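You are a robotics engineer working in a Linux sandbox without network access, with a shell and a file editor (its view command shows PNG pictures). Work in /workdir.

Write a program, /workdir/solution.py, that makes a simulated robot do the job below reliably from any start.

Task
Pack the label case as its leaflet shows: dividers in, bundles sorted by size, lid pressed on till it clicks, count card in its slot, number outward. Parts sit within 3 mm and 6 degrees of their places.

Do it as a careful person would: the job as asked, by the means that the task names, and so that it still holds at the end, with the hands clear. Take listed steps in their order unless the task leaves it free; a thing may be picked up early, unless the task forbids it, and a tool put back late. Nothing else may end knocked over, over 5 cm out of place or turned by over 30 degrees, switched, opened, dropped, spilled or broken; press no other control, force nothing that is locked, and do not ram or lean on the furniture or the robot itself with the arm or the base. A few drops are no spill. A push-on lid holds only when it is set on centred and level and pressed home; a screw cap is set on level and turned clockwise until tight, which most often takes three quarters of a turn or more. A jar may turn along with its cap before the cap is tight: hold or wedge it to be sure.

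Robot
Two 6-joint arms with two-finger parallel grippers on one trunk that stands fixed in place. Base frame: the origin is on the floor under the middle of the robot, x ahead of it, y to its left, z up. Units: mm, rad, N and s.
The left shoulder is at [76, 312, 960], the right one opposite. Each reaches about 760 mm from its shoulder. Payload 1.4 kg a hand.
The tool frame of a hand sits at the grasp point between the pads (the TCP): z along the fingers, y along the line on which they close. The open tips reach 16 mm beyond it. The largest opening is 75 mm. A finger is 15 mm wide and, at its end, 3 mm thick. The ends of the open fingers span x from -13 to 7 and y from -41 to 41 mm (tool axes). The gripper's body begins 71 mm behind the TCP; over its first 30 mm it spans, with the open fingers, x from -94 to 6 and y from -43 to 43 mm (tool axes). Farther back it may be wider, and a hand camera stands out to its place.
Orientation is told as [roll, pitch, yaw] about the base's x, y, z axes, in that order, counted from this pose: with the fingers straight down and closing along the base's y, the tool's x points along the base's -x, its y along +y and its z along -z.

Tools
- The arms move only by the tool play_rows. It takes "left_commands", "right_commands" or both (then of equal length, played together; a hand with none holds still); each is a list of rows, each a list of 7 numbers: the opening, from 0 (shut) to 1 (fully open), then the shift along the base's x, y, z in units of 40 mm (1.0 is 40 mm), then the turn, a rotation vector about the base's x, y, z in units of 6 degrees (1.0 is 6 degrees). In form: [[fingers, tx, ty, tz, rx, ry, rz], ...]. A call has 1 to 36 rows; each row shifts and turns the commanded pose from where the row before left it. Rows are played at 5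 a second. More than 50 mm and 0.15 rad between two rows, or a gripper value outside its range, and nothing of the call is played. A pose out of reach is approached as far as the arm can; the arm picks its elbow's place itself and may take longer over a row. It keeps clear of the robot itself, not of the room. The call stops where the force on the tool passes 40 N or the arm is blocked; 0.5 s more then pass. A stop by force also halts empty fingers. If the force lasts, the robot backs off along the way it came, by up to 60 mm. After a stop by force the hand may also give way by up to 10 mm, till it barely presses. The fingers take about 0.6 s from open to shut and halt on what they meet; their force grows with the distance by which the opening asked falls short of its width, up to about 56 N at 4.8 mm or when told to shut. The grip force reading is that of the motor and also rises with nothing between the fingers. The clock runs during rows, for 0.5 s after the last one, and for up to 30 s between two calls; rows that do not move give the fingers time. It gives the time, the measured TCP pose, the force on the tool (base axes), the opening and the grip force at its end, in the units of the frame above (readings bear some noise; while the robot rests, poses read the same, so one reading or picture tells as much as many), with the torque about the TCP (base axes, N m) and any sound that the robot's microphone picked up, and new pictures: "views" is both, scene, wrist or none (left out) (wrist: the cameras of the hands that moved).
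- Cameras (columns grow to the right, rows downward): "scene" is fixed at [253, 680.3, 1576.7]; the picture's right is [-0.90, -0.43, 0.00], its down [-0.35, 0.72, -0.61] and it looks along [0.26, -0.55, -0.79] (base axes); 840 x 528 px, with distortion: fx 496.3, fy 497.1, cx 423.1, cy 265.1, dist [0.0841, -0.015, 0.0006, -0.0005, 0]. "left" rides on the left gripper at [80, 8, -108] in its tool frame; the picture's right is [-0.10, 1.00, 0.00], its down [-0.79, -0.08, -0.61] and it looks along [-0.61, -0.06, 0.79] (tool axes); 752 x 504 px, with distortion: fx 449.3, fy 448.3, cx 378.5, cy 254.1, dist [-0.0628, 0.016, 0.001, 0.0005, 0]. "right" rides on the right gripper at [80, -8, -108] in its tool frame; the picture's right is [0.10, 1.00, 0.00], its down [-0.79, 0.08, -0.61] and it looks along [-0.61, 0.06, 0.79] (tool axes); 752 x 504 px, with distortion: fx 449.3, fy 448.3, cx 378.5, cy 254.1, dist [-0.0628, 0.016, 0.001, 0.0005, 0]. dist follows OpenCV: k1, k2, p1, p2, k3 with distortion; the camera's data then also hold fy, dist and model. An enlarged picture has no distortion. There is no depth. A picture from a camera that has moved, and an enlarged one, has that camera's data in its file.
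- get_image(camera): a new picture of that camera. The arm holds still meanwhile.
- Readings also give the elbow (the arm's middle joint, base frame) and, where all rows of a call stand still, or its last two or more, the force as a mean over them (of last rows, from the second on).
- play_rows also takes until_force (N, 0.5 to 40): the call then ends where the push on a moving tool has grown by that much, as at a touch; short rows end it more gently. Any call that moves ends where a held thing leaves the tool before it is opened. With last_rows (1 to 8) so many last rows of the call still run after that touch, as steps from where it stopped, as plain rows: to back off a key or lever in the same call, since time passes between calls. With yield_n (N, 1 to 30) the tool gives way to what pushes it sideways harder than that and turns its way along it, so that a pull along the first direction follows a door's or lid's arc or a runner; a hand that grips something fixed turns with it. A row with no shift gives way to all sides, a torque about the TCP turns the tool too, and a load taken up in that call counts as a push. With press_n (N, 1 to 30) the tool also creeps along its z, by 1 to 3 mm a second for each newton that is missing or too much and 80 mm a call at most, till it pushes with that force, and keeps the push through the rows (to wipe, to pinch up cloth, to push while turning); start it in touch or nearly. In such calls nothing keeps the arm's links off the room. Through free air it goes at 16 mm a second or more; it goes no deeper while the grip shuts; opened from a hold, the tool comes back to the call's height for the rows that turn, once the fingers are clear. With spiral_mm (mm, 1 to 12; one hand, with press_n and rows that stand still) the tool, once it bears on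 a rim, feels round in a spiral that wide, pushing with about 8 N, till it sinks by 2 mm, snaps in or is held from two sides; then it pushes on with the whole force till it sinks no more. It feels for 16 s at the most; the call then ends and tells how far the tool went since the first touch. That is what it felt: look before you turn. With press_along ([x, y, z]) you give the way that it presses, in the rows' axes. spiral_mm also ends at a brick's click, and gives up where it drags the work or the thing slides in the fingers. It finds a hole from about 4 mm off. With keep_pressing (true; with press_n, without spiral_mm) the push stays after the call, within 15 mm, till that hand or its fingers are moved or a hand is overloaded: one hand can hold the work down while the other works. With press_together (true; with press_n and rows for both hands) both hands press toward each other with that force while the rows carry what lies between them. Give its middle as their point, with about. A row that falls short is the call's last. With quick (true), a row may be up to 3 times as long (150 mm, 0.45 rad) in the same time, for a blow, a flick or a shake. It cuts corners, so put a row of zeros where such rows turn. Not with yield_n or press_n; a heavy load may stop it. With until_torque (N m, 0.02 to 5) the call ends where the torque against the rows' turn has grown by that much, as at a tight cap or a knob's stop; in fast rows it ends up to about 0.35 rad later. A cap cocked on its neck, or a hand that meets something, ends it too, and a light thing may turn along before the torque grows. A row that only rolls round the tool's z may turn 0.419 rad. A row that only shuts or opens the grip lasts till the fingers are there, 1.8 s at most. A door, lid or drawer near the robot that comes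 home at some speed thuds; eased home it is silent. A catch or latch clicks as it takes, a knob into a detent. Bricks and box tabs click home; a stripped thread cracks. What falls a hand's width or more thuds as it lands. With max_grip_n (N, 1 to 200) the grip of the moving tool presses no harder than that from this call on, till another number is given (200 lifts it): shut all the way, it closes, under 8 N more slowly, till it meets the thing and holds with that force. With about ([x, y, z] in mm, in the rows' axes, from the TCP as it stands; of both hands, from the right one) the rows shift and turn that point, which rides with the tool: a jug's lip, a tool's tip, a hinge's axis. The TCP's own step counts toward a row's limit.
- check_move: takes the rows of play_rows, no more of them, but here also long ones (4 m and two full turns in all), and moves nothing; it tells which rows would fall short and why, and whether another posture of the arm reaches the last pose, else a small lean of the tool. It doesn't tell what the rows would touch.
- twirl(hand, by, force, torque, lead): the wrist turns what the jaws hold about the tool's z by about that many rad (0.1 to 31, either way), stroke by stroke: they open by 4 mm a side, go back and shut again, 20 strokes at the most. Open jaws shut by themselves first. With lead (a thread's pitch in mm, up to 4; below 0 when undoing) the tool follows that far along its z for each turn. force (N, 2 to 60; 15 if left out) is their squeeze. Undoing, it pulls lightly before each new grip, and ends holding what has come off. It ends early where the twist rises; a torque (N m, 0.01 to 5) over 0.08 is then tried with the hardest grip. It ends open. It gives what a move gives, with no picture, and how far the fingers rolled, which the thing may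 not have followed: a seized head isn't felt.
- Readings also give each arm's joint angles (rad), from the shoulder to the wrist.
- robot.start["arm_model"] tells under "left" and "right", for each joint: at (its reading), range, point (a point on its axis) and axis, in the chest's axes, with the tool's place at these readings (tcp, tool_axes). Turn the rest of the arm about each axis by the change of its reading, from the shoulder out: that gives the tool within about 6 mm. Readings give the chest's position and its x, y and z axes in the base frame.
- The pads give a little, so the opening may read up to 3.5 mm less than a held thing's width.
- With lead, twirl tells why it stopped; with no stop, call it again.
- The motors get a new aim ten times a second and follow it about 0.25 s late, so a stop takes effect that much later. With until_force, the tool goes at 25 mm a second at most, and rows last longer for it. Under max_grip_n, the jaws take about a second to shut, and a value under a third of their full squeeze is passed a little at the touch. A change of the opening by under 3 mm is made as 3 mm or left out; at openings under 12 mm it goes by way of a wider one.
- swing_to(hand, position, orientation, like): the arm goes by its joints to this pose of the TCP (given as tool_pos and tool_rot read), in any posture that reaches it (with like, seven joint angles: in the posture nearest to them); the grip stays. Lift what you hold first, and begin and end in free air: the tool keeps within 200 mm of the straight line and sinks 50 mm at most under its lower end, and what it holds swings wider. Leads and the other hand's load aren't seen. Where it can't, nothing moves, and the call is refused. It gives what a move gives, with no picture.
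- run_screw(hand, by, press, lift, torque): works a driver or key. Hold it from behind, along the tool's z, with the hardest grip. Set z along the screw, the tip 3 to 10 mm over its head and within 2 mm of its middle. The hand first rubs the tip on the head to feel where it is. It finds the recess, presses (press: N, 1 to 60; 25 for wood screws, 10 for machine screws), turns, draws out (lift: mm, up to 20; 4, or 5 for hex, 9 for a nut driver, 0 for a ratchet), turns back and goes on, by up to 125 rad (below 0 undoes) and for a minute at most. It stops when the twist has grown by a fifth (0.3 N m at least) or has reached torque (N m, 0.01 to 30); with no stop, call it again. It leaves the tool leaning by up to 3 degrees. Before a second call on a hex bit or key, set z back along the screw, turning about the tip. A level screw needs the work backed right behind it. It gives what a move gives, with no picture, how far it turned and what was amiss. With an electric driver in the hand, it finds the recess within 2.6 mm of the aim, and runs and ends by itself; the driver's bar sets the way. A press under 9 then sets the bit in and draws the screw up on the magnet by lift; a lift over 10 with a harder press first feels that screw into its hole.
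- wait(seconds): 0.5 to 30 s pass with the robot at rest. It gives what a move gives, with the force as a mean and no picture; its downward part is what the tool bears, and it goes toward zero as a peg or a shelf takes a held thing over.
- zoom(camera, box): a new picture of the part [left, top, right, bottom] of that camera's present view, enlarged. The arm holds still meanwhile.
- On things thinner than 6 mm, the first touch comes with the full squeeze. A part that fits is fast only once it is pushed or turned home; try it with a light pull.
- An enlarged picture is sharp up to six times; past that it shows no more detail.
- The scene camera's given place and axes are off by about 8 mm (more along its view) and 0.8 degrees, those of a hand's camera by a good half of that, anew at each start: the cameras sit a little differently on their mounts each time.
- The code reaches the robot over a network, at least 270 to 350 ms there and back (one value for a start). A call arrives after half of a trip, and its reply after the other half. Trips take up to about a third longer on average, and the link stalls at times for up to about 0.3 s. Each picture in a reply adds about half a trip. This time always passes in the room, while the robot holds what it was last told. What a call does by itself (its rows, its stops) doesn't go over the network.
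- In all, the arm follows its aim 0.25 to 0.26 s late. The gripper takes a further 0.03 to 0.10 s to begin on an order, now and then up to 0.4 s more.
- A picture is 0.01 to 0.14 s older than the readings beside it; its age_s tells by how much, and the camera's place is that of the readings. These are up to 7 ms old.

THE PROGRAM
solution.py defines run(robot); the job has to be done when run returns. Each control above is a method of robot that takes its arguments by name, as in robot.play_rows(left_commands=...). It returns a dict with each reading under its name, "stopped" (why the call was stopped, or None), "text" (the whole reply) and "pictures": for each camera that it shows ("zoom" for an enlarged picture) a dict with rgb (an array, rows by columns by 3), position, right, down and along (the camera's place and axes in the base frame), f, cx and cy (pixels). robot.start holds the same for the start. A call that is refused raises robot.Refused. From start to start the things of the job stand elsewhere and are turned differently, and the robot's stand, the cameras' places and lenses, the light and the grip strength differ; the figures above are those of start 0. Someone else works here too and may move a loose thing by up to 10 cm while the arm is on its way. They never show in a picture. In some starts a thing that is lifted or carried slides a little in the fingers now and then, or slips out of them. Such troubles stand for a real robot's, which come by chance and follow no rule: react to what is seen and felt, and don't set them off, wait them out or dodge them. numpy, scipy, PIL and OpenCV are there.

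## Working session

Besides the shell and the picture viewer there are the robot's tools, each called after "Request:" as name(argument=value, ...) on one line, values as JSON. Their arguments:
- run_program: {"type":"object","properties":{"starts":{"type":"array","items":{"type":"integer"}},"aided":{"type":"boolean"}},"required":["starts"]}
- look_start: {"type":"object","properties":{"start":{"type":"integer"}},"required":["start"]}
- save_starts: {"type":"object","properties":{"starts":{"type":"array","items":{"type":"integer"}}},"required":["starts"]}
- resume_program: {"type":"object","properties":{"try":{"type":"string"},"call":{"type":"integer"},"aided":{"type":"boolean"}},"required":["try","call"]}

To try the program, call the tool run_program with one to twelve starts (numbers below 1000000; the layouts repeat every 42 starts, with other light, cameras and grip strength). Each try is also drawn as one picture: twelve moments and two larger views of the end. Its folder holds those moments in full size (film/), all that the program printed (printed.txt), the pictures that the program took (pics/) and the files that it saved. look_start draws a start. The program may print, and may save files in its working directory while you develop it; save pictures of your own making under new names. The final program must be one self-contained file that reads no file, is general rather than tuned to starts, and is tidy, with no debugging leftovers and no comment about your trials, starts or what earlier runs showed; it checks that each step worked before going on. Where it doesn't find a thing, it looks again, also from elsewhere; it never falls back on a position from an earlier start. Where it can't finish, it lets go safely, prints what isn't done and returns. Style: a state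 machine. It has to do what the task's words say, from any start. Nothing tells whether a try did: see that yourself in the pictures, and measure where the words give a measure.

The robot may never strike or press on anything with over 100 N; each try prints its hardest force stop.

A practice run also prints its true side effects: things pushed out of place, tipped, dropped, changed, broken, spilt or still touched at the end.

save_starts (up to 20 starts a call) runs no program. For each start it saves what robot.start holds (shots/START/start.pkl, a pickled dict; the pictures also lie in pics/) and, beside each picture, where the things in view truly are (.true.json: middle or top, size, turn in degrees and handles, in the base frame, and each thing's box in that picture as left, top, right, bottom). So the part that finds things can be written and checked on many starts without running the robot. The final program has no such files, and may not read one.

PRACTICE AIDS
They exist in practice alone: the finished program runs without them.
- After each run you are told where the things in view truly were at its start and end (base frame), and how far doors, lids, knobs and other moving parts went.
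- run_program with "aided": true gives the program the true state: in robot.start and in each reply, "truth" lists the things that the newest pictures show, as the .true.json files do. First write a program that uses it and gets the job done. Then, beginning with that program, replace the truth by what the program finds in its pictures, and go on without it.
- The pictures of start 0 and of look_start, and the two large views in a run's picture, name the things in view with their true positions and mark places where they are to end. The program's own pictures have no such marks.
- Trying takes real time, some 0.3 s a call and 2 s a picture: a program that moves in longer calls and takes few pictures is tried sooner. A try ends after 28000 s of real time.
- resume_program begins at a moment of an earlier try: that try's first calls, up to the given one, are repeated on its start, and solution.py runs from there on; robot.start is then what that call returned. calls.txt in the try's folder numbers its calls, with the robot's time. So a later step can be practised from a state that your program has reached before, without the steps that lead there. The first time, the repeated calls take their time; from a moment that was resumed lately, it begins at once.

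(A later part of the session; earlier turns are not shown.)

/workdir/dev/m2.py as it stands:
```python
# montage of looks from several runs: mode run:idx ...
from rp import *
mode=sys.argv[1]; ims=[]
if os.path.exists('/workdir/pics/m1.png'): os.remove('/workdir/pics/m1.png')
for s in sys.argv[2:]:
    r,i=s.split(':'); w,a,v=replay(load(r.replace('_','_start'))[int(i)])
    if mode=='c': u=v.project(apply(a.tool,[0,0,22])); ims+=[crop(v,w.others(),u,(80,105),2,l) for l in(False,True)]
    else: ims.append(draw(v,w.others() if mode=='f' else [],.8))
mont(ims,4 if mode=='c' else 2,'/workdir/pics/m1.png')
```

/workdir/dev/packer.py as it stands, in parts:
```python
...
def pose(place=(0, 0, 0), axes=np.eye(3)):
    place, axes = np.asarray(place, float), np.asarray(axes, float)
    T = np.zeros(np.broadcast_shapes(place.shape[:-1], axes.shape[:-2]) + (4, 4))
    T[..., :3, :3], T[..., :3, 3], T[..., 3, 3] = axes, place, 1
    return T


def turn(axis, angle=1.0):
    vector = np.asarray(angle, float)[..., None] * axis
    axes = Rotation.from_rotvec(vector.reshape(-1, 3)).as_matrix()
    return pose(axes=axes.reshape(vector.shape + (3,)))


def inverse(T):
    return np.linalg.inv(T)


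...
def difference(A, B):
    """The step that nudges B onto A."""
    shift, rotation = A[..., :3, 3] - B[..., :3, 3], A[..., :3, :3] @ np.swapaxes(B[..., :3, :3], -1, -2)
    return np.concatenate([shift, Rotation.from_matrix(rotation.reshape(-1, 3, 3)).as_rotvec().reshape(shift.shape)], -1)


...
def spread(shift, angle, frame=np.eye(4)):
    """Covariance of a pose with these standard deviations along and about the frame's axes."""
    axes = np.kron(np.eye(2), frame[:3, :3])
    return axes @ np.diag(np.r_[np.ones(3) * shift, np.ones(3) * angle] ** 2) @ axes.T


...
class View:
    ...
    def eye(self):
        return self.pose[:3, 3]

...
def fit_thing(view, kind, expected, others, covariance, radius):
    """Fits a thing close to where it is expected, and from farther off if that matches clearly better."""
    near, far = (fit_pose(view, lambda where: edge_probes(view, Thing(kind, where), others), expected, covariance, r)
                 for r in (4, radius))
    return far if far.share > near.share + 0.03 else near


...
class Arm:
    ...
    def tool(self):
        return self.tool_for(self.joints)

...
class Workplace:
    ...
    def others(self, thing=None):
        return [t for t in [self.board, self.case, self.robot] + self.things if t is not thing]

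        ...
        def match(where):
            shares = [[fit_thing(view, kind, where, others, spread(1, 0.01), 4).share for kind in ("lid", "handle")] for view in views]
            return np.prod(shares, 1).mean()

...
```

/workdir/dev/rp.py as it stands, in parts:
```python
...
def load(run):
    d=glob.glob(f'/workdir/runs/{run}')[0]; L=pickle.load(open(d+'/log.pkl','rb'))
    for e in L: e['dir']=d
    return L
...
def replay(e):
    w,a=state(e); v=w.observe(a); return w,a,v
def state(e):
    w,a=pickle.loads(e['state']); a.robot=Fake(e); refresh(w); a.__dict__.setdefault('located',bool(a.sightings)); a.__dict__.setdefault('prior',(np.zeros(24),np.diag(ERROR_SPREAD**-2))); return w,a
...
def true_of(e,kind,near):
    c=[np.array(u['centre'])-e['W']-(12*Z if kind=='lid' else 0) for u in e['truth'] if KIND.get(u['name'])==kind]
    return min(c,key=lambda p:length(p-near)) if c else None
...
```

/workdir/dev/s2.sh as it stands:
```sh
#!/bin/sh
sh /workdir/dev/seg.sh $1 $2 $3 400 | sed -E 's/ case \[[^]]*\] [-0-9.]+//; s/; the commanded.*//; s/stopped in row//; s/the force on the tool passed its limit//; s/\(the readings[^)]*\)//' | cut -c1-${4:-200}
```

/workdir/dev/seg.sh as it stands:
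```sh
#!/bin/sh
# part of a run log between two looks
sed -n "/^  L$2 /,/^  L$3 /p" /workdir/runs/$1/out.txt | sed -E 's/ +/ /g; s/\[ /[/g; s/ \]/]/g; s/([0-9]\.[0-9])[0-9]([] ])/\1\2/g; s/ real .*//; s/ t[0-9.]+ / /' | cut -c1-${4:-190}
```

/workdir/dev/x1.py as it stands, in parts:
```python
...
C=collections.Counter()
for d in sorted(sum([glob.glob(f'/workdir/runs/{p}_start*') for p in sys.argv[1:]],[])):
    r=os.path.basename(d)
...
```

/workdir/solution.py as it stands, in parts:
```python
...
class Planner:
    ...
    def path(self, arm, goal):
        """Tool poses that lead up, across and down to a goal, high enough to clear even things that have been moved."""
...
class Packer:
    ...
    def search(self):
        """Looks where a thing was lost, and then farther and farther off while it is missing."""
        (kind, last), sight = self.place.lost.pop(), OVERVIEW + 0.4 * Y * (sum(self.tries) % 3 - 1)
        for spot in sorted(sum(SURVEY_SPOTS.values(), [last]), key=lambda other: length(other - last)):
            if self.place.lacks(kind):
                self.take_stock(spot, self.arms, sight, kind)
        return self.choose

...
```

```bash
cd /workdir/dev; sed -n 1,75p src/20_parts.py; python m2.py c 037_432:14 037_432:16 037_432:20 037_432:23
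```

```text
# -------------------------------------------------------------------------------------- parts

COLOURS = dict(bench=(165, 161, 154), mat=(70, 110, 89), case=(182, 181, 181), wood=(158, 116, 74), ply=(158, 116, 74),
               cloth=(54, 54, 54), white=(220, 215, 206), card=(195, 160, 28), glass=(192, 195, 196),
               xl=(88, 152, 97), xxl=(82, 127, 186), xxxl=(205, 130, 53), red=(180, 64, 58),
               purple=(145, 110, 190), gloom=(40, 27, 14), smoke=(96, 106, 102))
SIZES = ("xl", "xxl", "xxxl")
BUNDLES = SIZES + ("red", "purple")
UNKNOWN = "cloth"  # A bundle that lies so that its coloured band doesn't show.
PLATES = ("divider", "card")

BOARD_HEIGHT = 740.0
BOARD_X, BOARD_Y, BENCH = (-257.3, 71.6), (-319.5, 319.5), -10.0
FLOOR, LEDGE, RIM, CARD_RIM, HOLDER_RIM, LEAD_IN, LID_TOP = 4.0, 7.9, 17.0, 15.0, 11.0, 1.2, 15.3
STICKER_X, STICKER_Y = -45.65, dict(xl=110.9, xxl=28.15, xxxl=-55.1)
DIVIDER_Y = (-20.2, 76.6)
BUNDLE_Y = dict(xl=(96.7, 125.1), xxl=(56.6, 28.2, -0.2), xxxl=(-40.1, -68.5, -96.9, -125.3))
CARD_SLOT = (-50.6, -116.3)
HOLDERS = {(-87.6, 245.0): "card", (-32.6, 245.0): "divider", (22.4, 245.0): "divider"}

Step = namedtuple("Step", "kind goal")
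STEPS = ([Step("divider", pose((0, y, FLOOR + 13))) for y in DIVIDER_Y]
         + [Step(size, pose((0, y, FLOOR + 12))) for size in SIZES for y in BUNDLE_Y[size]]
         + [Step("lid", pose((0, 0, LEDGE + 12.3))), Step("card", pose((*CARD_SLOT, FLOOR + 20)) @ turn(Z, np.pi / 2))])

Box = namedtuple("Box", "material pose half")


def box(material, x, y, z):
    spans = np.sort([x, y, z])
    return Box(material, pose(spans.mean(1)), np.ptp(spans, axis=1) / 2)


def walls(material, middle, outer, inner, z):
    (x, y), found = middle, []
    for s in (-1, 1):
        found.append(box(material, (x + s * inner[0], x + s * outer[0]), (y - outer[1], y + outer[1]), z))
        found.append(box(material, (x - outer[0], x + outer[0]), (y + s * inner[1], y + s * outer[1]), z))
    return found


def bevel(material, middle, axis, half_length, size):
    """A square bar standing on one edge: the lead-in of a rib or a wall, or a cut corner."""
    return Box(material, pose(middle) @ turn(axis, np.pi / 4), np.where(axis, half_length, size / 2 ** 0.5))


def pocket(material, middle, outer, inner, z):
    """Four walls with a lead-in round their inner top edge."""
    (x, y), (wide, long), neck = middle, np.add(inner, LEAD_IN), z[1] - LEAD_IN
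    found = walls(material, middle, outer, inner, (z[0], neck)) + walls(material, middle, outer, (wide, long), (neck, z[1]))
    for s in (-1, 1):
        found.append(bevel(material, (x + s * wide, y, neck), Y, long, LEAD_IN))
        found.append(bevel(material, (x, y + s * long, neck), X, wide, LEAD_IN))
    return found


def board_boxes():
    found = [box("mat", BOARD_X, BOARD_Y, (-0.5, 0)), box("ply", BOARD_X, BOARD_Y, (BENCH, -0.1))]
    for (x, y), kind in HOLDERS.items():
        wide, long = dict(card=(1.5, 22.8), divider=(1.85, 24.3))[kind]
        found += pocket("wood", (x, y), (8, 29.05), (wide, long), (0, HOLDER_RIM))
        found.append(box("gloom", (x - wide, x + wide), (y - long, y + long), (9.4, 9.6)))
    return found


def case_boxes():
    found = [box("case", (-59.7, 31.55), (-148.2, 148.2), (0, FLOOR))]
    found += walls("case", (0, 0), (31.7, 148.2), (26, 143), (1, LEDGE))
    found += pocket("case", (0, 0), (26.65, 143.45), (23.55, 140.2), (FLOOR, RIM))
    found += pocket("case", CARD_SLOT, (6.0, 27.05), (1.45, 22.75), (FLOOR, CARD_RIM))
    for y, side, end in itertools.product(DIVIDER_Y, (-3.4, 3.4), (-1, 1)):
        found.append(box("case", (end * 19.6, end * 24), (y + side - 1.53, y + side + 1.53), (FLOOR, RIM - 1.15)))
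        found.append(bevel("case", (end * 21.8, y + side, RIM - 1.15), X, 2.2, 1.53))
    for size, y in STICKER_Y.items():
        found.append(box(size, (STICKER_X - 10.05, STICKER_X + 10.05), (y - 24.05, y + 24.05), (FLOOR, FLOOR + 0.2)))
```

View /workdir/pics/m1.png

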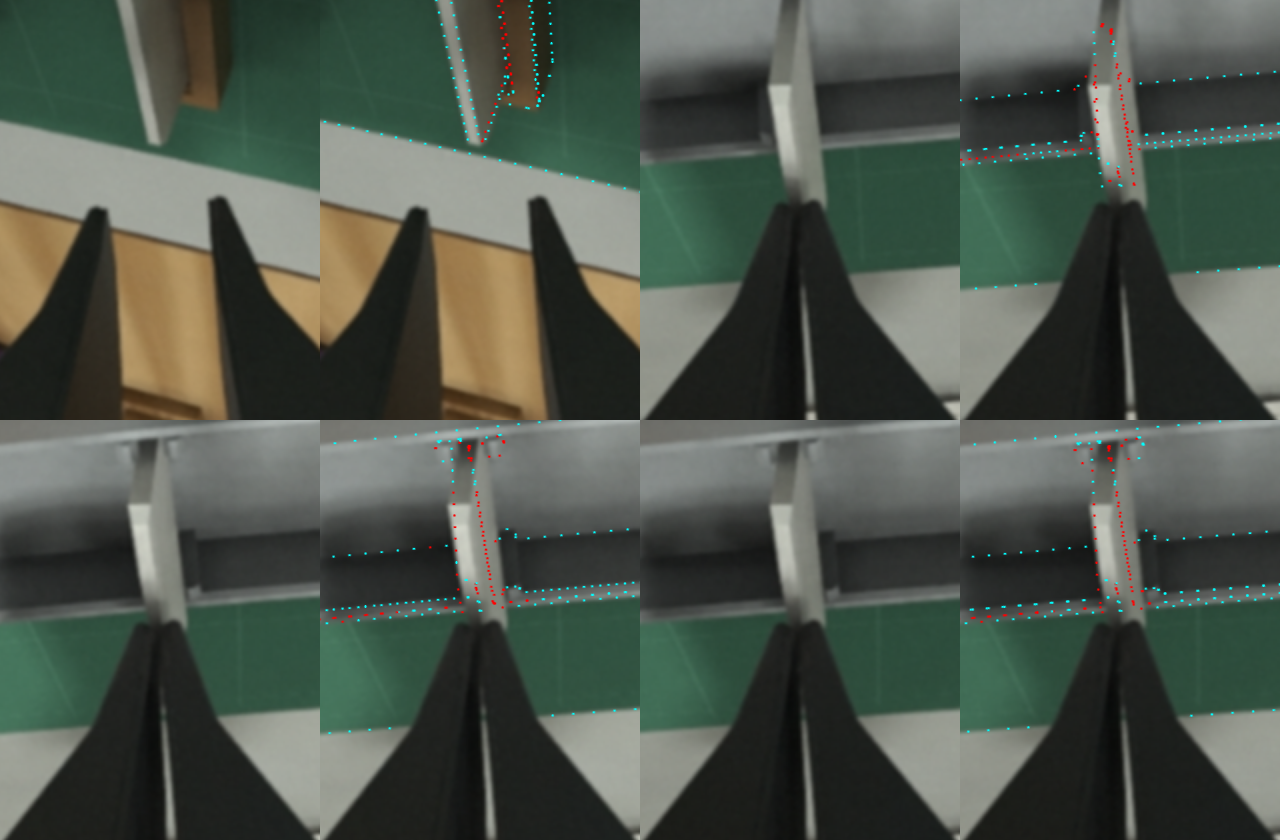

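```bash
cd /workdir/dev; cmp good_033.py ../solution.py && echo restored; cat > x2.py <<'E'
import glob,re,os,sys
for d in sorted(glob.glob('/workdir/runs/0[23]*_start*')):
    r=os.path.basename(d)
    if int(r[:3])<28 or not os.path.exists(d+'/out.txt'): continue
    T=open(d+'/out.txt').read().splitlines()
    for i,l in enumerate(T):
        m=re.match(r'PLAN step (\d+) (divider|card) at (\[.*?\]) \w+ w ([\d.]+).* grip (\[.*?\]) skew (\d+)',l)
        if not m or int(m[6])<int(sys.argv[1]) or float(m[4])>10: continue
        seg=[]
        for k in T[i+1:i+30]:
            if k.startswith('PLAN'): break
            seg.append(k)
        c=[j for j,k in enumerate(seg) if k.startswith('== carry')]
        if not c: continue
        g=[re.search(r' w ([\d.]+) ([\d.]+) F \[(.*?)\]',k) for k in seg[:c[0]] if ' g0 ' in k]
        L=[k for k in seg[c[0]:] if k.startswith('  L')]
        if not L: continue
        f=lambda s:re.sub(r'\s+',' ',s).replace('[ ','[').replace('. ',' ').replace('.]',']')
        print(r[:3]+'_'+r[9:],int(r[9:])%42,m[2][0],f(m[5]),m[6],' '.join(f'{x[1]}/{float(x[2]):.0f}' for x in g),'Fz',g[1][3].split()[-1],re.findall(r'h([\d.]+)/',L[0])[-1:],f(L[0].split('ERR')[-1])[:30])
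E
python x2.py 14
```

```text
restored
028_249 39 d [0 -33 0] 20 3.1/12 2.4/8 2.4/8 1.6/56 Fz -0.7 ['0.88']  [1.9 -0.8 -0.9]
028_250 40 d [0 -27 0] 16 2.9/9 2.5/8 2.5/8 2.5/8 Fz -0.6 ['0.58']  [0.7 -1.7 0 ]
028_252 0 d [0 -18 180] 16 2.8/12 2.3/10 2.3/10 1.7/56 Fz -1.1 ['0.93']  [1 -0.4 -0.1]
028_255 3 d [0 -30 0] 20 3.0/13 2.2/8 2.2/8 1.9/56 Fz -0.4 ['0.88']  [0.1 -0.2 -0.6]
028_257 5 d [0 -36 0] 20 2.9/12 2.4/10 2.4/10 1.7/50 Fz -0.2 ['0.72']  [-0.6 -0.5 0.2]
028_257 5 d [0 -30 0] 20 2.9/13 2.4/7 2.4/8 1.7/50 Fz 0.0 ['0.87']  [1.6 -0.5 -0.9]
028_264 12 d [0 -30 180] 20 2.9/12 2.2/9 2.2/8 2.2/9 Fz 0.6 ['0.67']  [26.9 -9.3 27.5]
028_264 12 d [0 -30 180] 20 2.9/24 2.2/21 2.2/20 2.2/20 Fz -2.6 ['0.95']  [0.8 -1.7 -3.3]
028_282 30 d [0 -27 180] 16 3.4/10 2.4/12 2.4/12 1.7/59 Fz -0.5 ['0.87']  [0.2 -0.3 -1.1]
030_296 2 d [0 -30 180] 20 3.0/12 2.4/9 2.4/9 1.8/58 Fz -0.3 ['0.71']  [-0.4 -0.6 -0.1]
030_299 5 d [0 -39 0] 20 3.1/13 2.4/8 2.4/9 1.7/50 Fz -1.2 ['0.82']  [-0.1 -0.7 -0.6]
030_299 5 d [0 -30 0] 20 3.7/7 2.0/12 2.0/12 1.7/50 Fz -2.8 ['0.53']  [1.7 -1 2.7]
030_306 12 d [0 -36 0] 20 2.4/12 2.2/10 2.2/10 1.3/53 Fz -1.7 ['0.40']  [1.5 -1.2 3 ]
030_306 12 d [0 -30 0] 20 2.6/13 2.2/10 2.2/10 1.8/53 Fz -1.7 ['0.68']  [0.8 -1 1.7]
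030_324 30 d [0 -27 180] 16 3.0/9 2.5/6 2.5/5 1.6/59 Fz 0.4 ['0.78']  [0.3 -0.5 0.1]
032_324 30 d [0 -27 180] 16 3.0/8 2.5/5 2.5/6 1.6/59 Fz -1.3 ['0.78']  [-0.2 -0.1 -0.3]
032_338 2 d [0 -30 180] 20 2.9/12 2.3/10 2.3/9 1.7/58 Fz -0.3 ['0.62']  [-2.3 1.2 -2.6]
032_341 5 d [0 -33 0] 20 3.2/13 2.2/9 2.2/9 1.6/50 Fz -1.3 ['0.83']  [1.2 -0.3 -0.4]
032_341 5 d [0 -27 0] 20 2.9/22 2.2/17 1.9/17 1.9/17 Fz -1.9 ['0.97']  [2.6 -2.9 -0.6]
032_348 12 d [0 -33 0] 20 3.1/12 2.3/8 2.3/8 1.6/53 Fz 0.4 ['0.82']  [2.2 0.8 -0.3]
032_348 12 d [0 -30 0] 20 3.1/11 2.3/7 2.3/7 1.6/53 Fz -2.1 ['0.88']  [4.2 -0.7 0.3]
032_366 30 d [0 -27 180] 16 3.0/7 2.0/12 2.0/12 1.5/59 Fz -1.5 ['0.92']  [-2.2 -0.5 2.2]
032_369 33 d [0 -24 180] 16 2.7/12 2.2/10 2.2/10 1.6/55 Fz 0.2 ['0.96']  [0.5 -0.2 -0.1]
032_371 35 d [0 -27 180] 16 2.5/13 2.3/12 2.3/12 1.5/60 Fz -0.4 ['0.67']  [0 -0.3 0.3]
033_383 5 d [0 -36 0] 20 3.4/11 2.9/0 2.4/6 1.8/50 Fz -1.1 ['0.83']  [0.7 -0.6 -0.6]
033_383 5 d [0 -30 0] 20 3.0/11 2.4/7 2.4/7 1.8/50 Fz -2.0 ['0.93']  [-1.9 -0.4 -0.1]
033_390 12 d [0 -36 0] 20 2.9/12 2.2/9 2.2/10 1.6/53 Fz -1.2 ['0.60']  [2 -1.2 1.6]
033_390 12 d [0 -30 0] 20 3.5/13 2.6/7 2.6/7 1.6/53 Fz -2.1 ['0.85']  [0.7 -0.6 -1.2]
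033_408 30 d [0 -27 180] 16 2.7/13 2.4/10 2.2/10 1.6/59 Fz -1.1 ['0.93']  [-0.4 -0.3 -0.1]
033_410 32 d [0 -27 180] 16 2.7/11 2.2/9 2.2/9 1.7/50 Fz 0.0 ['0.87']  [-0.4 -0.5 -0.7]
033_412 34 d [0 -27 0] 16 2.7/13 2.3/11 2.3/11 1.5/56 Fz 0.7 ['0.82']  [-0.9 -0.1 -0.1]
033_415 37 d [0 -21 0] 16 2.9/6 2.2/12 2.2/12 1.7/53 Fz -1.4 ['0.74']  [-0.3 -1.4 0.4]
033_417 39 d [0 -33 0] 20 2.9/12 2.3/9 2.3/8 1.8/55 Fz -0.1 ['0.81']  [0.5 -0.5 -0.3]
033_423 3 d [0 -24 0] 20 3.0/25 2.7/23 2.3/21 1.5/56 Fz -7.1 ['0.80']  [7 -4.1 0.1]
036_42 0 d [0 -18 180] 16 2.7/12 2.4/10 2.4/10 1.7/56 Fz -2.2 ['0.82']  [0.5 -0.2 -0.1]
036_44 2 d [0 -30 180] 20 2.6/13 2.4/10 2.4/10 1.7/58 Fz 0.6 ['0.72']  [0.6 -0.2 0.8]
036_45 3 d [0 -27 0] 20 3.1/12 2.4/8 2.4/8 1.7/56 Fz -0.3 ['0.84']  [2.3 -0.1 0.4]
036_47 5 d [0 -36 0] 20 3.1/11 2.3/7 2.3/7 1.8/50 Fz 0.1 ['0.84']  [-0.2 -0.3 -0.2]
036_47 5 d [0 -30 0] 20 2.9/22 2.1/17 2.1/18 2.1/17 Fz -1.6 ['0.85']  [1.1 -1 -0.4]
036_54 12 d [0 -36 0] 20 2.6/13 0.7/0 0.7/0 0.7/0 Fz -1.4 ['0.30']  [-29.3 -226.1 26.4]
036_54 12 d [0 -33 0] 20 2.6/8 2.4/6 2.4/6 1.4/53 Fz -1.2 ['0.91']  [0 0.1 1.1]
037_425 5 d [0 -36 0] 20 3.0/10 2.4/7 2.4/8 1.8/50 Fz -1.1 ['0.81']  [-1.1 -0.3 0.5]
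037_425 5 d [0 -30 0] 20 3.0/12 2.4/9 2.2/8 1.8/50 Fz -0.5 ['0.93']  [0.8 -0.7 -0.1]
037_432 12 d [0 -33 0] 20 2.7/12 2.7/11 2.3/8 1.6/53 Fz -4.4 ['0.37']  [0.2 -2.1 4.5]
037_432 12 d [0 -27 180] 20 3.1/11 2.7/9 2.3/8 1.6/53 Fz -1.2 ['0.91']  [1.2 -1.3 0.3]
037_467 5 d [0 -33 0] 20 3.3/10 2.3/7 2.3/7 1.7/50 Fz -1.2 ['0.80']  [0.7 -0.6 -0.4]
037_474 12 d [0 -33 0] 20 3.0/13 2.2/8 2.2/8 1.9/53 Fz -0.4 ['0.78']  [0.1 -0.5 -0.3]
037_474 12 d [0 -27 180] 20 3.3/8 2.2/13 2.2/13 1.9/53 Fz -0.9 ['0.77']  [1.6 -0.9 3 ]
037_509 5 d [0 -33 0] 20 3.1/10 2.5/8 2.5/8 1.7/50 Fz -1.0 ['0.84']  [0.1 -0.1 -0.1]
037_509 5 d [0 -27 0] 20 3.1/25 2.0/19 2.0/19 2.0/19 Fz -2.4 ['0.99']  [5.1 -2.5 -0.4]
037_516 12 d [0 -36 0] 20 2.6/12 2.2/9 2.2/9 1.6/53 Fz -0.3 ['0.37']  [-0.9 0.3 -3 ]
037_516 12 d [0 -30 0] 20 2.9/23 2.2/19 1.9/18 1.6/53 Fz -1.6 ['0.92']  [3.5 -1.5 0.5]
```

```bash
cd /workdir/dev; cat > x3.py <<'E'
# held plate: free fits from several starts
from rp import *
np.set_printoptions(precision=1,suppress=True)
def first_views(r):
    L=load(r); out=[]; prev=False
    for i,e in enumerate(L):
        if e['st'] not in('carry','insert'): prev=0; continue
        w,a=state(e)
        if w.held and w.held.kind=='divider' and a.width<10:
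            prev+=1
            if prev<=3: out.append(i)
    return L,out
for r in sys.argv[1:]:
    L,idx=first_views(r.replace('_','_start'))
    for i in idx:
        e=L[i]; g=state(e)[0].as_gripped; w,a,v=replay(e); tool=a.tool; o=w.others(w.held); tr=true_of(e,'divider',w.held.middle)
        if tr is None: continue
        b=fit_thing(v,'divider',tool@g,o,spread(.3,(.007,.003,.007),tool),6)
        play=spread((3,.3,3),(.01,.1,.01),tool)+spread((0,.8,0),(.08,0,0),b.pose)
        F=[fit_thing(v,'divider',tool@g@pose((0,0,z))@turn(Y,p),o,play,12) for z in(0,-4) for p in(0,-.15,.15)]
        f=max(F,key=lambda f:f.share)
        print(r,i,'%.2f'%b.share,b.pose[:3,3]-tr,'| now',w.held.middle-tr,'|',' '.join('%.2f'%x.share for x in F),f.pose[:3,3]-tr,np.degrees(difference(f.pose,b.pose)[3:]).round())
E
OMP_NUM_THREADS=1 python x3.py 037_432 037_474 037_516 030_306 030_299 028_264 032_366 | sed -E 's/ +/ /g; s/\[ /[/g'
```

```text
037_432 15 0.30 [0.2 -2.1 4.5] | now [0.2 -2.1 4.5] | 0.69 0.84 0.57 0.73 0.80 0.57 [-3.2 -0.9 1.1] [6. -12. 0.]
037_432 16 0.23 [0. -1.2 5. ] | now [0. -1.2 5. ] | 0.71 0.81 0.61 0.62 0.84 0.58 [-0.1 -0.6 0.5] [5. -11. 1.]
037_432 17 0.21 [-0.2 -1. 4.7] | now [-0.2 -1. 4.7] | 0.71 0.60 0.58 0.63 0.89 0.57 [-2.3 -0.2 0.8] [6. -13. 1.]
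037_432 111 0.85 [1.2 -1.3 0.3] | now [1.2 -1.3 0.3] | 0.91 0.90 0.80 0.79 0.78 0.67 [-1.1 -1.1 1.9] [-0. 3. -0.]
037_432 112 0.46 [1.1 -0.9 0.6] | now [1.1 -0.9 0.6] | 0.42 0.45 0.49 0.49 0.45 0.49 [-0.2 -0.7 -3.6] [-2. -2. 0.]
037_432 113 0.47 [1.3 -0.6 0.4] | now [1.3 -0.6 0.4] | 0.45 0.40 0.52 0.48 0.43 0.46 [2.9 0.1 2. ] [7. -8. -2.]
037_474 13 0.57 [0.1 -0.5 -0.3] | now [0.1 -0.5 -0.3] | 0.94 0.84 0.83 0.85 0.76 0.88 [-4.1 -0.1 0.6] [2. 1. -1.]
037_474 14 0.41 [0.3 -0.8 0.2] | now [0.3 -0.8 0.2] | 0.76 0.76 0.70 0.77 0.73 0.82 [-1.3 -0.7 -0.4] [2. 2. -1.]
037_474 15 0.57 [0.7 -1.6 0.4] | now [0.7 -1.6 0.4] | 0.83 0.78 0.73 0.82 0.78 0.86 [-1.7 -1.6 -0.4] [1. 3. -0.]
037_474 27 0.71 [1.6 -0.9 3. ] | now [1.6 -0.9 3. ] | 0.73 0.82 0.79 0.75 0.74 0.59 [-2.2 -0.5 2.6] [-1. 14. -0.]
037_474 28 0.67 [1.3 -0.1 2.8] | now [1.3 -0.1 2.8] | 0.75 0.81 0.64 0.65 0.75 0.57 [-0.3 0.2 1.4] [-1. 14. -0.]
037_474 29 0.63 [1.3 -0.2 2.9] | now [1.3 -0.2 2.9] | 0.71 0.84 0.53 0.61 0.71 0.55 [-0.6 0. 1.9] [-0. 13. -0.]
037_474 38 0.47 [0.1 -0.8 1.8] | now [0.1 -0.8 1.8] | 0.74 0.70 0.74 0.73 0.58 0.65 [-1.6 -0.8 -0.1] [0. -0. -0.]
037_474 39 0.73 [-0.2 -0.2 1.4] | now [-0.2 -0.2 1.4] | 0.93 0.92 0.63 0.93 0.73 0.80 [-0.5 -0.3 -0.4] [1. -3. -1.]
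037_474 40 0.95 [0.7 -0.9 1.7] | now [0.7 -0.9 1.7] | 0.94 0.84 0.69 1.00 0.79 0.65 [0.3 -0.8 -2.1] [1. -1. -0.]
037_516 15 0.32 [-0.9 0.3 -3. ] | now [-0.9 0.3 -3. ] | 0.76 0.75 0.75 0.75 0.48 0.79 [-1.6 1.9 -3.3] [6. 1. 0.]
037_516 16 0.30 [1.6 -0.9 1.2] | now [1.6 -0.9 1.2] | 0.81 0.81 0.87 0.75 0.64 0.79 [-4.7 0.8 2.7] [5. 7. 1.]
037_516 17 0.28 [1.9 -0.8 1.2] | now [1.9 -0.8 1.2] | 0.82 0.81 0.63 0.60 0.61 0.75 [-1.1 0.8 1.5] [6. 1. 0.]
037_516 29 0.70 [3.5 -1.5 0.5] | now [3.5 -1.5 0.5] | 0.97 0.96 0.97 0.96 0.89 0.93 [1. -1.5 1. ] [0. 1. -0.]
037_516 30 0.65 [3.6 -1.7 1. ] | now [3.6 -1.7 1. ] | 0.87 0.90 0.77 0.90 0.76 0.93 [2.9 -1.9 -0.5] [1. 2. -0.]
037_516 31 0.58 [3.5 -1.3 0.1] | now [3.5 -1.3 0.1] | 0.88 0.87 0.73 0.84 0.61 0.69 [1.3 -1.2 0.2] [1. 1. -0.]
030_306 13 0.36 [1.5 -1.2 3. ] | now [1.5 -1.2 3. ] | 0.80 0.85 0.71 0.84 0.76 0.82 [-3.2 0.2 2.8] [6. -1. -0.]
030_306 14 0.35 [2.2 -1.8 2.3] | now [2.2 -1.8 2.3] | 0.83 0.75 0.71 0.74 0.72 0.87 [0.8 -0.7 -0.8] [4. 7. 1.]
030_306 15 0.35 [1.6 -2.1 2.4] | now [1.6 -2.1 2.4] | 0.85 0.74 0.72 0.73 0.74 0.85 [0.4 -1. -0.7] [4. 7. 1.]
030_306 27 0.34 [0.8 -1. 1.7] | now [0.8 -1. 1.7] | 0.86 0.76 0.89 0.88 0.77 0.88 [-1.1 -0.3 0.7] [4. 2. 0.]
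030_306 28 0.31 [0.7 -0.6 1.7] | now [0.7 -0.6 1.7] | 0.87 0.80 0.80 0.86 0.78 0.86 [-2.5 0.1 1.7] [3. 1. 0.]
030_306 29 0.24 [1. -1.1 1.3] | now [-0.6 -0.5 -0.3] | 0.82 0.77 0.76 0.81 0.77 0.83 [-0.9 -0.5 -0. ] [3. 2. 0.]
030_299 13 0.79 [-0.1 -0.7 -0.6] | now [-0.1 -0.7 -0.6] | 0.85 0.73 0.86 0.76 0.62 0.90 [-0.1 -0.8 -0.9] [1. 1. -0.]
030_299 14 0.75 [0.2 -1.1 -0.1] | now [0.2 -1.1 -0.1] | 0.80 0.76 0.85 0.68 0.61 0.58 [-1.8 -1. 0.9] [1. -1. -0.]
030_299 15 0.70 [0.3 -1.1 -0.1] | now [0.3 -1.1 -0.1] | 0.78 0.75 0.74 0.66 0.59 0.61 [-0.6 -1.1 1.1] [1. -2. -0.]
030_299 26 0.52 [1.7 -1. 2.7] | now [1.7 -1. 2.7] | 0.74 0.57 0.75 0.68 0.64 0.70 [0.2 -0.6 0.8] [3. 13. -1.]
030_299 27 0.47 [2.5 -0.8 2.6] | now [2.5 -0.8 2.6] | 0.66 0.53 0.77 0.69 0.62 0.69 [-1. -0.4 1. ] [2. 14. -1.]
030_299 28 0.46 [2.6 -1.4 3.1] | now [2.6 -1.4 3.1] | 0.67 0.62 0.78 0.66 0.52 0.70 [2.1 -0.8 0.7] [2. 13. -0.]
030_299 33 0.41 [2. -1.2 0.7] | now [2. -1.2 0.7] | 0.61 0.61 0.39 0.63 0.61 0.46 [1.2 -1.2 -2.1] [-0. -2. 0.]
030_299 34 0.70 [2.6 -0.4 0.1] | now [2.6 -0.4 0.1] | 0.83 0.84 0.64 0.81 0.80 0.63 [1.7 -0.5 0.3] [2. -5. -0.]
030_299 35 0.68 [2.6 -0.4 0. ] | now [2.6 -0.4 0. ] | 0.90 0.87 0.65 0.84 0.78 0.66 [1.1 -0.3 -3. ] [-1. -6. -0.]
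028_264 16 0.55 [26.9 -9.3 27.5] | now [26.9 -9.3 27.5] | 0.61 0.66 0.55 0.70 0.59 0.60 [25.4 -9.7 22.1] [-0. 7. 1.]
028_264 22 0.65 [2.6 0.2 2.3] | now [2.6 0.2 2.3] | 0.72 0.77 0.59 0.69 0.79 0.64 [3.8 0.1 -2.2] [-0. 16. -0.]
028_264 27 0.67 [1.6 -0.2 1.4] | now [1.6 -0.2 1.4] | 0.74 0.73 0.69 0.71 0.80 0.61 [1.5 -0.2 -0.6] [-0. 15. -0.]
028_264 33 0.42 [2.9 -0.3 1.1] | now [2.9 -0.3 1.1] | 0.63 0.70 0.58 0.58 0.72 0.57 [4.2 -0.2 -3.1] [1. 15. 0.]
028_264 36 0.53 [2.5 -0.2 2. ] | now [2.5 -0.2 2. ] | 0.63 0.71 0.65 0.63 0.75 0.62 [2.6 -0.3 -1.1] [0. 15. -0.]
028_264 39 0.53 [2.4 0.1 1.7] | now [2.4 0.1 1.7] | 0.66 0.69 0.52 0.55 0.74 0.61 [2.3 0. -1.5] [0. 15. -0.]
028_264 44 0.60 [2.4 0.3 1.7] | now [2.4 0.3 1.7] | 0.66 0.72 0.64 0.65 0.73 0.66 [3.2 0.1 -1.5] [1. 13. -0.]
028_264 47 0.57 [2.7 0.3 1.4] | now [2.7 0.3 1.4] | 0.66 0.72 0.66 0.69 0.76 0.68 [3. 0.2 -1.6] [-0. 16. -0.]
028_264 53 0.63 [2.7 -0. 1.2] | now [2.7 -0. 1.2] | 0.69 0.74 0.64 0.64 0.78 0.64 [2.7 -0.1 -2.1] [-0. 16. 0.]
028_264 56 0.64 [2.9 -0.4 1.7] | now [2.9 -0.4 1.7] | 0.72 0.77 0.63 0.65 0.78 0.72 [4.1 -0.5 -1.8] [-0. 13. -0.]
028_264 61 0.58 [0.8 0.3 -1.3] | now [0.8 0.3 -1.3] | 0.69 0.72 0.52 0.56 0.77 0.57 [0.7 0.2 -4.4] [0. 15. -0.]
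028_264 67 0.66 [2.7 0.5 1.4] | now [2.7 0.5 1.4] | 0.78 0.77 0.64 0.59 0.76 0.66 [2.2 0.3 1.4] [1. 4. 0.]
028_264 71 0.58 [2.8 -0.1 1.2] | now [2.8 -0.1 1.2] | 0.60 0.68 0.61 0.60 0.73 0.63 [2.6 -0.2 -1.8] [-0. 15. 0.]
028_264 76 0.53 [2.5 -0.3 1.2] | now [2.5 -0.3 1.2] | 0.66 0.75 0.58 0.66 0.76 0.59 [3. -0.4 -1.8] [-0. 15. 0.]
028_264 82 0.60 [3.1 0.2 1.3] | now [3.1 0.2 1.3] | 0.72 0.72 0.62 0.67 0.76 0.66 [3. 0.1 -1.8] [-0. 15. 0.]
028_264 87 0.56 [2.2 0.5 0.5] | now [2.2 0.5 0.5] | 0.76 0.75 0.43 0.62 0.77 0.55 [3.7 0.4 -2.8] [0. 14. -0.]
028_264 101 0.50 [0.1 -0.8 0.8] | now [0.1 -0.8 0.8] | 0.92 0.94 0.89 0.85 0.73 0.83 [-3.9 -1.2 -0.2] [-0. 6. -2.]
028_264 102 0.66 [1.6 0.1 0. ] | now [1.6 0.1 0. ] | 0.84 0.75 0.79 0.82 0.80 0.69 [0.5 -0.1 -1. ] [2. 0. -1.]
028_264 103 1.00 [-1.9 -1.1 0.9] | now [-1.9 -1.1 0.9] | 1.00 0.79 0.89 1.00 0.80 0.83 [-2.7 -1.1 0.8] [2. -2. -0.]
028_264 113 0.74 [0.8 -1.7 -3.3] | now [0.8 -1.7 -3.3] | 0.95 0.83 0.75 0.92 0.81 0.63 [-1.9 -1.5 -1.9] [-0. 1. -0.]
028_264 114 0.73 [5.3 -2.6 0.1] | now [5.3 -2.6 0.1] | 0.73 0.69 0.73 0.73 0.70 0.62 [4.5 -2.7 -0.7] [0. 2. -0.]
028_264 115 0.78 [5. -2.4 0.3] | now [5. -2.4 0.3] | 0.82 0.78 0.81 0.81 0.83 0.79 [3.2 -2.6 -1.2] [-0. 5. -0.]
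032_366 13 0.84 [1.4 -0.6 -0.4] | now [1.4 -0.6 -0.4] | 0.94 0.90 0.82 0.92 0.95 0.82 [0.5 -0.7 -1.5] [0. 3. -1.]
032_366 14 0.52 [1.7 0.4 -0.4] | now [1.7 0.4 -0.4] | 0.86 0.59 0.69 0.81 0.68 0.69 [-0.7 0.5 -0. ] [0. 2. -0.]
032_366 15 0.54 [1.4 -0.2 -0.2] | now [1.4 -0.2 -0.2] | 0.83 0.62 0.69 0.83 0.80 0.63 [-1.2 -0.1 0.3] [0. 2. -0.]
032_366 20 0.76 [1.4 -0.1 -1. ] | now [1.4 -0.1 -1. ] | 0.90 0.91 0.77 0.68 0.89 0.64 [-0.3 0.1 -0.8] [-1. 1. 0.]
032_366 21 0.88 [1.4 0.5 -0.3] | now [1.4 0.5 -0.3] | 0.97 0.79 0.78 0.81 0.78 0.64 [-0.3 0.6 0.2] [-1. 1. 0.]
032_366 22 0.93 [1.7 1. -0.3] | now [1.7 1. -0.3] | 0.91 0.78 0.63 0.64 0.50 0.55 [1.1 1.1 -0.5] [-1. 1. 0.]
032_366 25 0.70 [-2.2 -0.5 2.2] | now [-2.2 -0.5 2.2] | 0.90 0.84 0.94 0.81 0.85 0.77 [-2.9 -0.2 2.9] [-1. -9. 1.]
032_366 26 0.64 [-2.7 0.5 1.9] | now [-2.7 0.5 1.9] | 0.88 0.79 0.88 0.86 0.81 0.84 [-3.2 0.6 1.3] [-1. -2. 0.]
032_366 27 0.77 [-3. -0.1 1.6] | now [-3. -0.1 1.6] | 0.78 0.65 0.81 0.82 0.81 0.76 [-2.5 -0.4 -1.1] [0. -3. -0.]
032_366 55 0.84 [-0.3 0.5 1. ] | now [-0.3 0.5 1. ] | 0.91 0.77 0.93 0.97 0.77 0.95 [-1.3 0.3 -0.2] [0. 3. -0.]
032_366 56 0.53 [-0.8 0. 0.9] | now [-0.8 0. 0.9] | 0.72 0.67 0.64 0.61 0.54 0.63 [-2.6 0.2 0.9] [0. 2. -0.]
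032_366 57 0.93 [-1.2 -0. 1.3] | now [-1.2 -0. 1.3] | 0.97 0.74 0.84 0.75 0.56 0.88 [-3.3 0. 0.9] [-0. 3. -0.]
```

```bash
cd /workdir/dev; sh s2.sh 037_start432 92 135 400 | grep -v '^ #.* n[1-4] g0 \|^ #.* g[1-9]\|choose\|make_way\|fetch_case' | sed -E 's/ tool \[[^]]*\] lag [-0-9.]+//; s/ slide \[[^]]*\] [-0-9.]+//; s/ b[01]\.[0-9]+\/[0-9]+//g; s/ moved \[[^]]*\] \[[^]]*\]//; s/\.([] ])/\1/g' | cut -c1-135 | head -90; tail -1 ../runs/028_start264/out.txt
```

```text
 L92 #299 c0.95/536 h0.28/68 h0.35/66 off [2.6 -0.8 10.8] [-0.1 -0.8 -0.1] ERR [-0.8 -1.2 4.8]
== retry #299
 #300 l n23 g0 d [2.3 -0.4 -55.3] w 1.6 53.2 F [4.5, -0.8, 2.4] {'until_force': 12} STOP  6 (left hand): the force on the tool changed 
== release #300
== verify #303
 L93 #305 c0.88/634
 again divider True 0.76/55 at [-60.2 134.5 23.2] [2 -21 3] ERR [-5.7 1.5 -0.7]
PLAN step 0 divider at [-60 135 23] left w 2.4 gap 7.0 pack cost 6.3 grip [0 -33 0] skew 0 target [0 -19 17] [-4 0 0]
== approach #305
 L94 #307 c0.97/376
 again divider False 0.00/110 at [-59.9 134.5 23.2] [2 -21 3] ERR [-5.3 1.6 -0.7]
== search #307
 L95 #309 c0.90/785
 L96 #311 c0.97/346
 L97 #313 c0.89/319
 L98 #315 c0.87/572
 L99 #317 c0.86/244
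 L100 #320 c0.82/724
 L101 #322 c0.83/419
 new divider [-157.3 -149.8 36.4] [52 -0 91] False ERR [-102.8 -282.9 12.4]
 new divider [-168.8 -160.3 28.7] [90 0 -0] False ERR [-114.2 -293.3 4.7]
PLAN step 0 divider at [22 245 13] left w 46.2 gap 7.0 relay cost 26.0 grip [0 -45 -90] skew 0 target [-33 245 13] [0 0 90]
== approach #322
 L102 #325 c0.82/22
 again divider None 1.00/13 at [22.4 245 13] [0 0 90] ERR [2 -1 0]
== grasp #325
== carry #329
 #330 l n10 g0 d [-55.6 -0.2 14.5] w 45.6 8.5 F [2.2, -0.1, 0.6] 
 L103 #331 c0.86/168 h0.76/62 h0.92/62 off [1.1 0.7 33.8] [0.1 0.1 -0.0] ERR [1.1 -1.2 -0.2]
== insert #331
 #332 l n5 g0 d [-2.0 -0.8 -16.0] w 45.6 8.6 F [3.3, 0.2, 0.2] 
 L104 #333 c0.83/192 h0.64/44 h1.00/43 off [-0.7 1 17.0] [0.0 0.1 0.0] ERR [1.3 -1 0.1]
 L105 #335 c0.82/194 h0.64/44 h1.00/43 off [-0.8 1.0 16.9] [0.0 0.2 0.0] ERR [1.2 -0.9 -0]
 L106 #337 c0.83/194 h0.64/44 h1.00/43 off [-0.8 0.9 16.8] [0.0 0.2 0.1] ERR [1.2 -1 -0.2]
 L107 #339 c0.84/196 h0.63/43 h1.00/41 off [-0.8 0.0 16.5] [-0.2 0.1 0.0] ERR [1.2 -1 -0.5]
 L108 #346 c0.80/249 h0.00/0 h0.00/0 off [-0.6 -0.1 -0.7] [-0.2 0.1 0.0] ERR [0.4 -1.1 -0.8]
== release #346
== verify #349
 L109 #351 c0.86/327
 again divider True 1.00/38 at [-32.6 245 13] [0 0 90] ERR [1 -1 0]
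PLAN step 0 divider at [-33 245 13] left w 2.4 gap 7.0 relay cost 18.0 grip [0 -27 180] skew 20 target [-57 133 17] [0 0 -179]
== approach #351
 L110 #353 c0.75/324
 again divider True 0.89/72 at [-32.6 245 13] [0 0 90] ERR [1 -1 0]
== grasp #353
 #357 l n5 g0 d [-5.1 0.4 17.0] w 2.7 9.4 F [2.1, 1.1, -1.2] 
 #358 l n5 g0 d [0.6 0.4 17.6] w 2.3 8.2 F [-1.0, 0.7, -0.3] 
== carry #359
 #360 l n19 g0 d [-18.8 -117.8 3.4] w 1.6 52.9 F [-1.1, -0.9, -1.7] 
 L111 #361 c0.93/504 h0.85/68 h0.91/66 off [-2.4 2.0 31.3] [0.6 0.1 0.3] ERR [1.2 -1.3 0.3]
== insert #361
 L112 #363 c0.93/530 h0.46/68 h0.43/67 off [0.4 0.3 18.5] [0.0 -0.0 0.3] ERR [1.1 -0.9 0.6]
 L113 #365 c0.93/529 h0.47/68 h0.46/67 off [0.6 0.6 18.3] [0.3 -0.1 -0.0] ERR [1.3 -0.6 0.4]
 L114 #367 c0.93/525 h0.50/68 h0.45/67 off [0.9 0.8 18.0] [0.5 -0.2 -0.0] ERR [0.5 -0.4 0.1]
 L115 #369 c0.92/526 h0.44/68 h0.43/67 off [1.0 0.9 17.8] [0.4 -0.4 -0.0] ERR [0.6 -0.4 0.8]
 L116 #371 c0.93/522 h0.41/68 h0.39/67 off [1.0 0.9 17.7] [0.4 -0.4 -0.0] ERR [0.7 -1.4 0.8]
 #374 l n15 g0 d [-0 -0 0] w 1.6 52.8 F [-4.3, 0.5, 4.2] 
 L117 #376 c0.92/521 h0.54/69 h0.56/66 off [5.6 -1.9 16.8] [-0.3 -1.3 -0.3] ERR [1.3 -1.3 0.8]
== retry #376
== carry #377
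 L118 #379 c0.93/521 h0.93/68 h0.93/67 off [-1.9 -1.2 29.8] [-0.1 0.4 0.1] ERR [0.7 -0.5 0.8]
== insert #379
 L119 #381 c0.93/538 h0.42/69 h0.41/66 off [0.5 -2.2 18.4] [-0.9 -0.1 -0.2] ERR [1.2 -1.6 0.5]
 L120 #383 c0.92/532 h0.70/69 h0.68/69 off [1.5 -0.5 17.2] [-0.0 -0.0 0.1] ERR [1.2 -0.8 0.2]
 #386 l n15 g0 d [-0 -0 0] w 1.6 53.2 F [-5.0, 1.0, 2.7] 
 L121 #387 c0.93/502 h0.57/69 h0.60/70 off [8.8 -1.7 16.4] [-0.5 -1.6 0.0] ERR [1.4 -1.1 0.4]
== retry #387
== carry #388
 L122 #390 c0.93/508 h0.69/68 h0.71/68 off [-0.4 -0.1 30.9] [-0.4 0.2 0.5] ERR [1.2 -0.5 -0]
== insert #390
 L123 #392 c0.93/535 h0.61/70 h0.62/68 off [-1.1 0.2 19.5] [-0.1 -0.1 -0.3] ERR [0.5 -1.1 0.5]
 L124 #394 c0.94/545 h0.75/69 h0.78/68 off [-1.1 0.0 17.5] [-0.2 -0.1 0.0] ERR [0.5 -1.3 0.6]
 #397 l n15 g0 d [-0 -0 0] w 1.6 53.0 F [-3.0, 1.1, 1.9] 
 L125 #399 c0.93/524 h0.55/69 h0.62/68 off [4.5 -2.3 16.5] [-0.1 -1.5 -0.0] ERR [1.1 -0.7 0.6]
== retry #399
== carry #400
 L126 #402 c0.94/524 h0.69/68 h0.71/68 off [-2.8 -0.8 29.3] [-0.0 0.5 0.4] ERR [0.8 -1.1 0.3]
== insert #402
 L127 #404 c0.94/534 h0.64/69 h0.65/69 off [0.0 0.3 18.7] [0.2 -0.0 -0.3] ERR [0.7 -0.9 0.8]
 L128 #406 c0.93/543 h0.74/69 h0.74/68 off [-0.1 0.5 17.4] [0.1 -0.0 -0.0] ERR [0.4 -0.8 0.5]
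 #411 l n15 g0 d [-0 -0 0] w 1.6 52.9 F [-5.6, 0.8, 6.2] 
 L129 #412 c0.93/540 h0.80/69 h0.88/68 off [1.5 1.0 12.7] [-0.2 -0.6 0.0] ERR [0.2 -1.3 0.7]
== retry #412
== carry #413
 L130 #415 c0.93/512 h0.93/68 h0.97/68 off [-0.0 1.5 29.8] [-0.0 0.2 0.2] ERR [0.6 -0.8 0.8]
== insert #415
 L131 #417 c0.93/526 h0.90/68 h0.96/68 off [0.8 0.7 19.4] [-0.0 -0.0 0.0] ERR [0.5 -0.5 0.5]
 L132 #419 c0.93/552 h0.72/68 h0.79/68 off [-0.5 -0.7 16.6] [-0.0 0.1 -0.0] ERR [1.1 -1.1 0.7]
 L133 #426 c0.92/586 h0.84/44 h0.78/40 off [0.4 -0.1 1.1] [0.0 -0.0 0.0] ERR [1 -0.5 0.2]
== release #426
The case is packed.
```

```bash
cd /workdir/dev; cat > x4.py <<'E'
# held divider: swivel fits for every logged view
from rp import *
R=[]
for d in sorted(sum([glob.glob(f'/workdir/runs/{p}_start*') for p in sys.argv[2:]],[])):
    r=os.path.basename(d)
    if not os.path.exists(d+'/log.pkl'): continue
    L=load(r); n=0; hold=0
    for i,e in enumerate(L):
        if e['st'] not in('carry','insert','retry'): n=0; continue
        w,a=state(e)
        if not(w.held and w.held.kind=='divider' and 1<a.width<10): continue
        n+=1; hold+=n==1
        if n>12: continue
        g=w.as_gripped; w,a,v=replay(e); tool=a.tool; o=w.others(w.held); tr=true_of(e,'divider',w.held.middle)
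        if tr is None: continue
        b=fit_thing(v,'divider',tool@g,o,spread(.3,(.007,.003,.007),tool),6)
        out={}
        for name,(s,p) in dict(wide=(3,.1),tight=(1.5,.04)).items():
            play=spread((s,.3,s),(.01,p,.01),tool)+spread((0,.8,0),(.08,0,0),b.pose)
            top=pose(9*Z)
            F=[fit_thing(v,'divider',tool@g@top@turn(Y,q)@pose((z-9)*Z),o,play,12) for z in(0,-3) for q in(0,-.24,.24)]
            out[name]=[(f.share,f.count,f.pose[:3,3]-tr,np.degrees(difference(inverse(b.pose)@f.pose,np.eye(4))[3:])) for f in F]
        R.append((r,hold,n,i,b.share,b.pose[:3,3]-tr,b.pose[2,3],out))
pickle.dump(R,open(sys.argv[1],'wb'))
E
export OMP_NUM_THREADS=1; time (python x4.py /tmp/sa.pkl 028 030 032 > /tmp/a.txt 2>&1 & python x4.py /tmp/sb.pkl 033 036 037 > /tmp/b.txt 2>&1; wait); tail -n 3 /tmp/a.txt /tmp/b.txt
cat > x5.py <<'E'
import pickle,numpy as np,collections,sys
R=pickle.load(open('/tmp/sa.pkl','rb'))+pickle.load(open('/tmp/sb.pkl','rb')); print(len(R),len({x[:2] for x in R}))
for name in('wide','tight'):
  for m in(0.02,0.1):
    H=collections.defaultdict(str)
    for r,h,n,i,bs,be,z,out in R:
        F=out[name]; sw=max([f for f in F if abs(f[3][1])>9.5],key=lambda f:f[0],default=None); st=max([bs]+[f[0] for f in F if abs(f[3][1])<7])
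        H[r[:3]+'_'+r[9:],h]+='-+'[int(sw[3][1]>0)] if sw and sw[0]>max(st+m,.68) and sw[1]>50 else '.'
    print(name,m,'; '.join(f'{k[0]}/{k[1]} {v}' for k,v in H.items() if v.strip('.')))
E
python x5.py
```

```text
==> /tmp/a.txt <==

==> /tmp/b.txt <==
689 172
wide 0.02 028_246/2 .-.; 028_248/1 ++++.; 028_248/2 .+.; 028_254/1 -; 028_255/2 +..; 028_264/1 -; 028_264/2 -; 028_264/3 -; 028_264/4 -; 028_264/5 -; 028_264/6 -; 028_264/7 -; 028_264/8 -; 028_264/9 -; 028_264/10 -; 028_264/11 -; 028_264/12 -; 028_264/13 -; 028_264/14 -; 028_264/15 -; 028_264/16 -; 028_282/1 -; 028_282/3 ..-..; 028_282/4 -..-.; 030_296/3 --.; 030_299/2 +++; 030_300/1 .--.; 030_300/3 ..++.; 030_304/1 .--.; 030_304/2 .-..; 030_312/2 .++.; 030_324/1 -..-...; 030_324/2 .-.; 030_325/1 +...; 030_325/2 .+.; 032_324/1 --...; 032_324/2 .-..; 032_338/3 --.-.; 032_350/1 ...+.; 032_350/2 .+...; 032_360/2 .++.; 032_365/1 +++.; 033_383/2 .....+..; 033_402/1 -..; 033_407/1 ..+...; 033_408/2 .-.--..; 033_408/3 .-.; 033_410/1 -..; 033_410/3 -...; 033_415/1 .+.++..; 033_415/2 ..++++.; 033_417/1 +.+.; 033_418/1 ..+....; 036_43/1 -....; 036_44/3 --.; 036_47/2 ....+..; 036_56/1 +..; 036_56/2 ..-.; 037_432/1 ------------; 037_432/2 ......-...-.; 037_451/2 .+...; 037_463/2 .+.; 037_468/2 +....; 037_474/2 -------
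wide 0.1 028_264/4 -; 028_264/5 -; 028_264/6 -; 028_264/8 -; 028_264/9 -; 028_264/11 -; 028_264/13 -; 028_264/14 -; 028_264/15 -; 030_299/2 .++; 030_300/1 .--.; 032_365/1 +...; 033_415/2 ...+...; 036_44/3 -..; 037_432/1 ------.--.--; 037_432/2 ......-.....; 037_474/2 -...---
tight 0.02 028_246/2 --.; 028_247/1 +..; 028_247/2 .-.....; 028_248/1 ++++.; 028_248/2 .+.; 028_250/2 +...; 028_254/1 -; 028_257/1 +.....+.....; 028_264/1 -; 028_264/2 -; 028_264/3 -; 028_264/4 -; 028_264/5 -; 028_264/6 -; 028_264/7 -; 028_264/8 -; 028_264/9 -; 028_264/10 -; 028_264/11 -; 028_264/12 -; 028_264/13 -; 028_264/14 -; 028_264/15 -; 028_282/4 -..-.; 030_296/3 .-.; 030_299/2 +++; 030_300/1 .--.; 030_300/3 ...+.; 030_304/1 -...; 030_306/1 ....+..; 030_312/2 ..-.; 030_313/1 .-.; 030_318/2 ..+..; 030_324/1 ..--...; 030_324/3 .-.; 030_325/1 +...; 030_325/2 ++.; 032_324/1 --...; 032_338/1 -..; 032_338/3 --.-.; 032_341/1 .+.; 032_341/2 +......; 032_350/1 ..++.; 032_350/2 .+...; 032_360/1 -..; 032_360/2 ..+.; 032_363/2 .+.; 032_365/1 +.+.; 032_369/1 ..+.++.; 032_369/2 -..; 032_371/3 -..; 033_383/1 ++.; 033_383/2 ....++..; 033_390/1 .+++++.; 033_402/1 -..; 033_407/1 ++.+..; 033_408/2 ...--..; 033_410/1 -..; 033_410/3 -...; 033_415/1 .++++..; 033_415/2 ..++++.; 033_417/2 +.+.; 033_423/1 ...+.; 036_43/2 .+...; 036_44/3 --.; 036_47/2 +......; 036_56/1 +..; 036_56/2 +--.; 037_432/1 ------------; 037_432/2 .....+......; 037_457/1 ...+...; 037_468/2 ++...; 037_474/2 -------
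tight 0.1 028_264/1 -; 028_264/4 -; 028_264/6 -; 028_264/8 -; 028_264/9 -; 028_264/11 -; 028_264/13 -; 028_264/14 -; 028_264/15 -; 030_296/3 .-.; 030_299/2 +++; 030_300/1 .--.; 030_304/1 -...; 030_325/2 .+.; 032_338/3 --...; 032_365/1 +...; 033_383/1 .+.; 033_390/1 ..+....; 033_415/2 ...++..; 036_44/3 -..; 036_56/2 ..-.; 037_432/1 -----------.; 037_432/2 .....+......; 037_474/2 ..-.---
real	4m49.170s
user	8m17.434s
sys	0m16.036s
```

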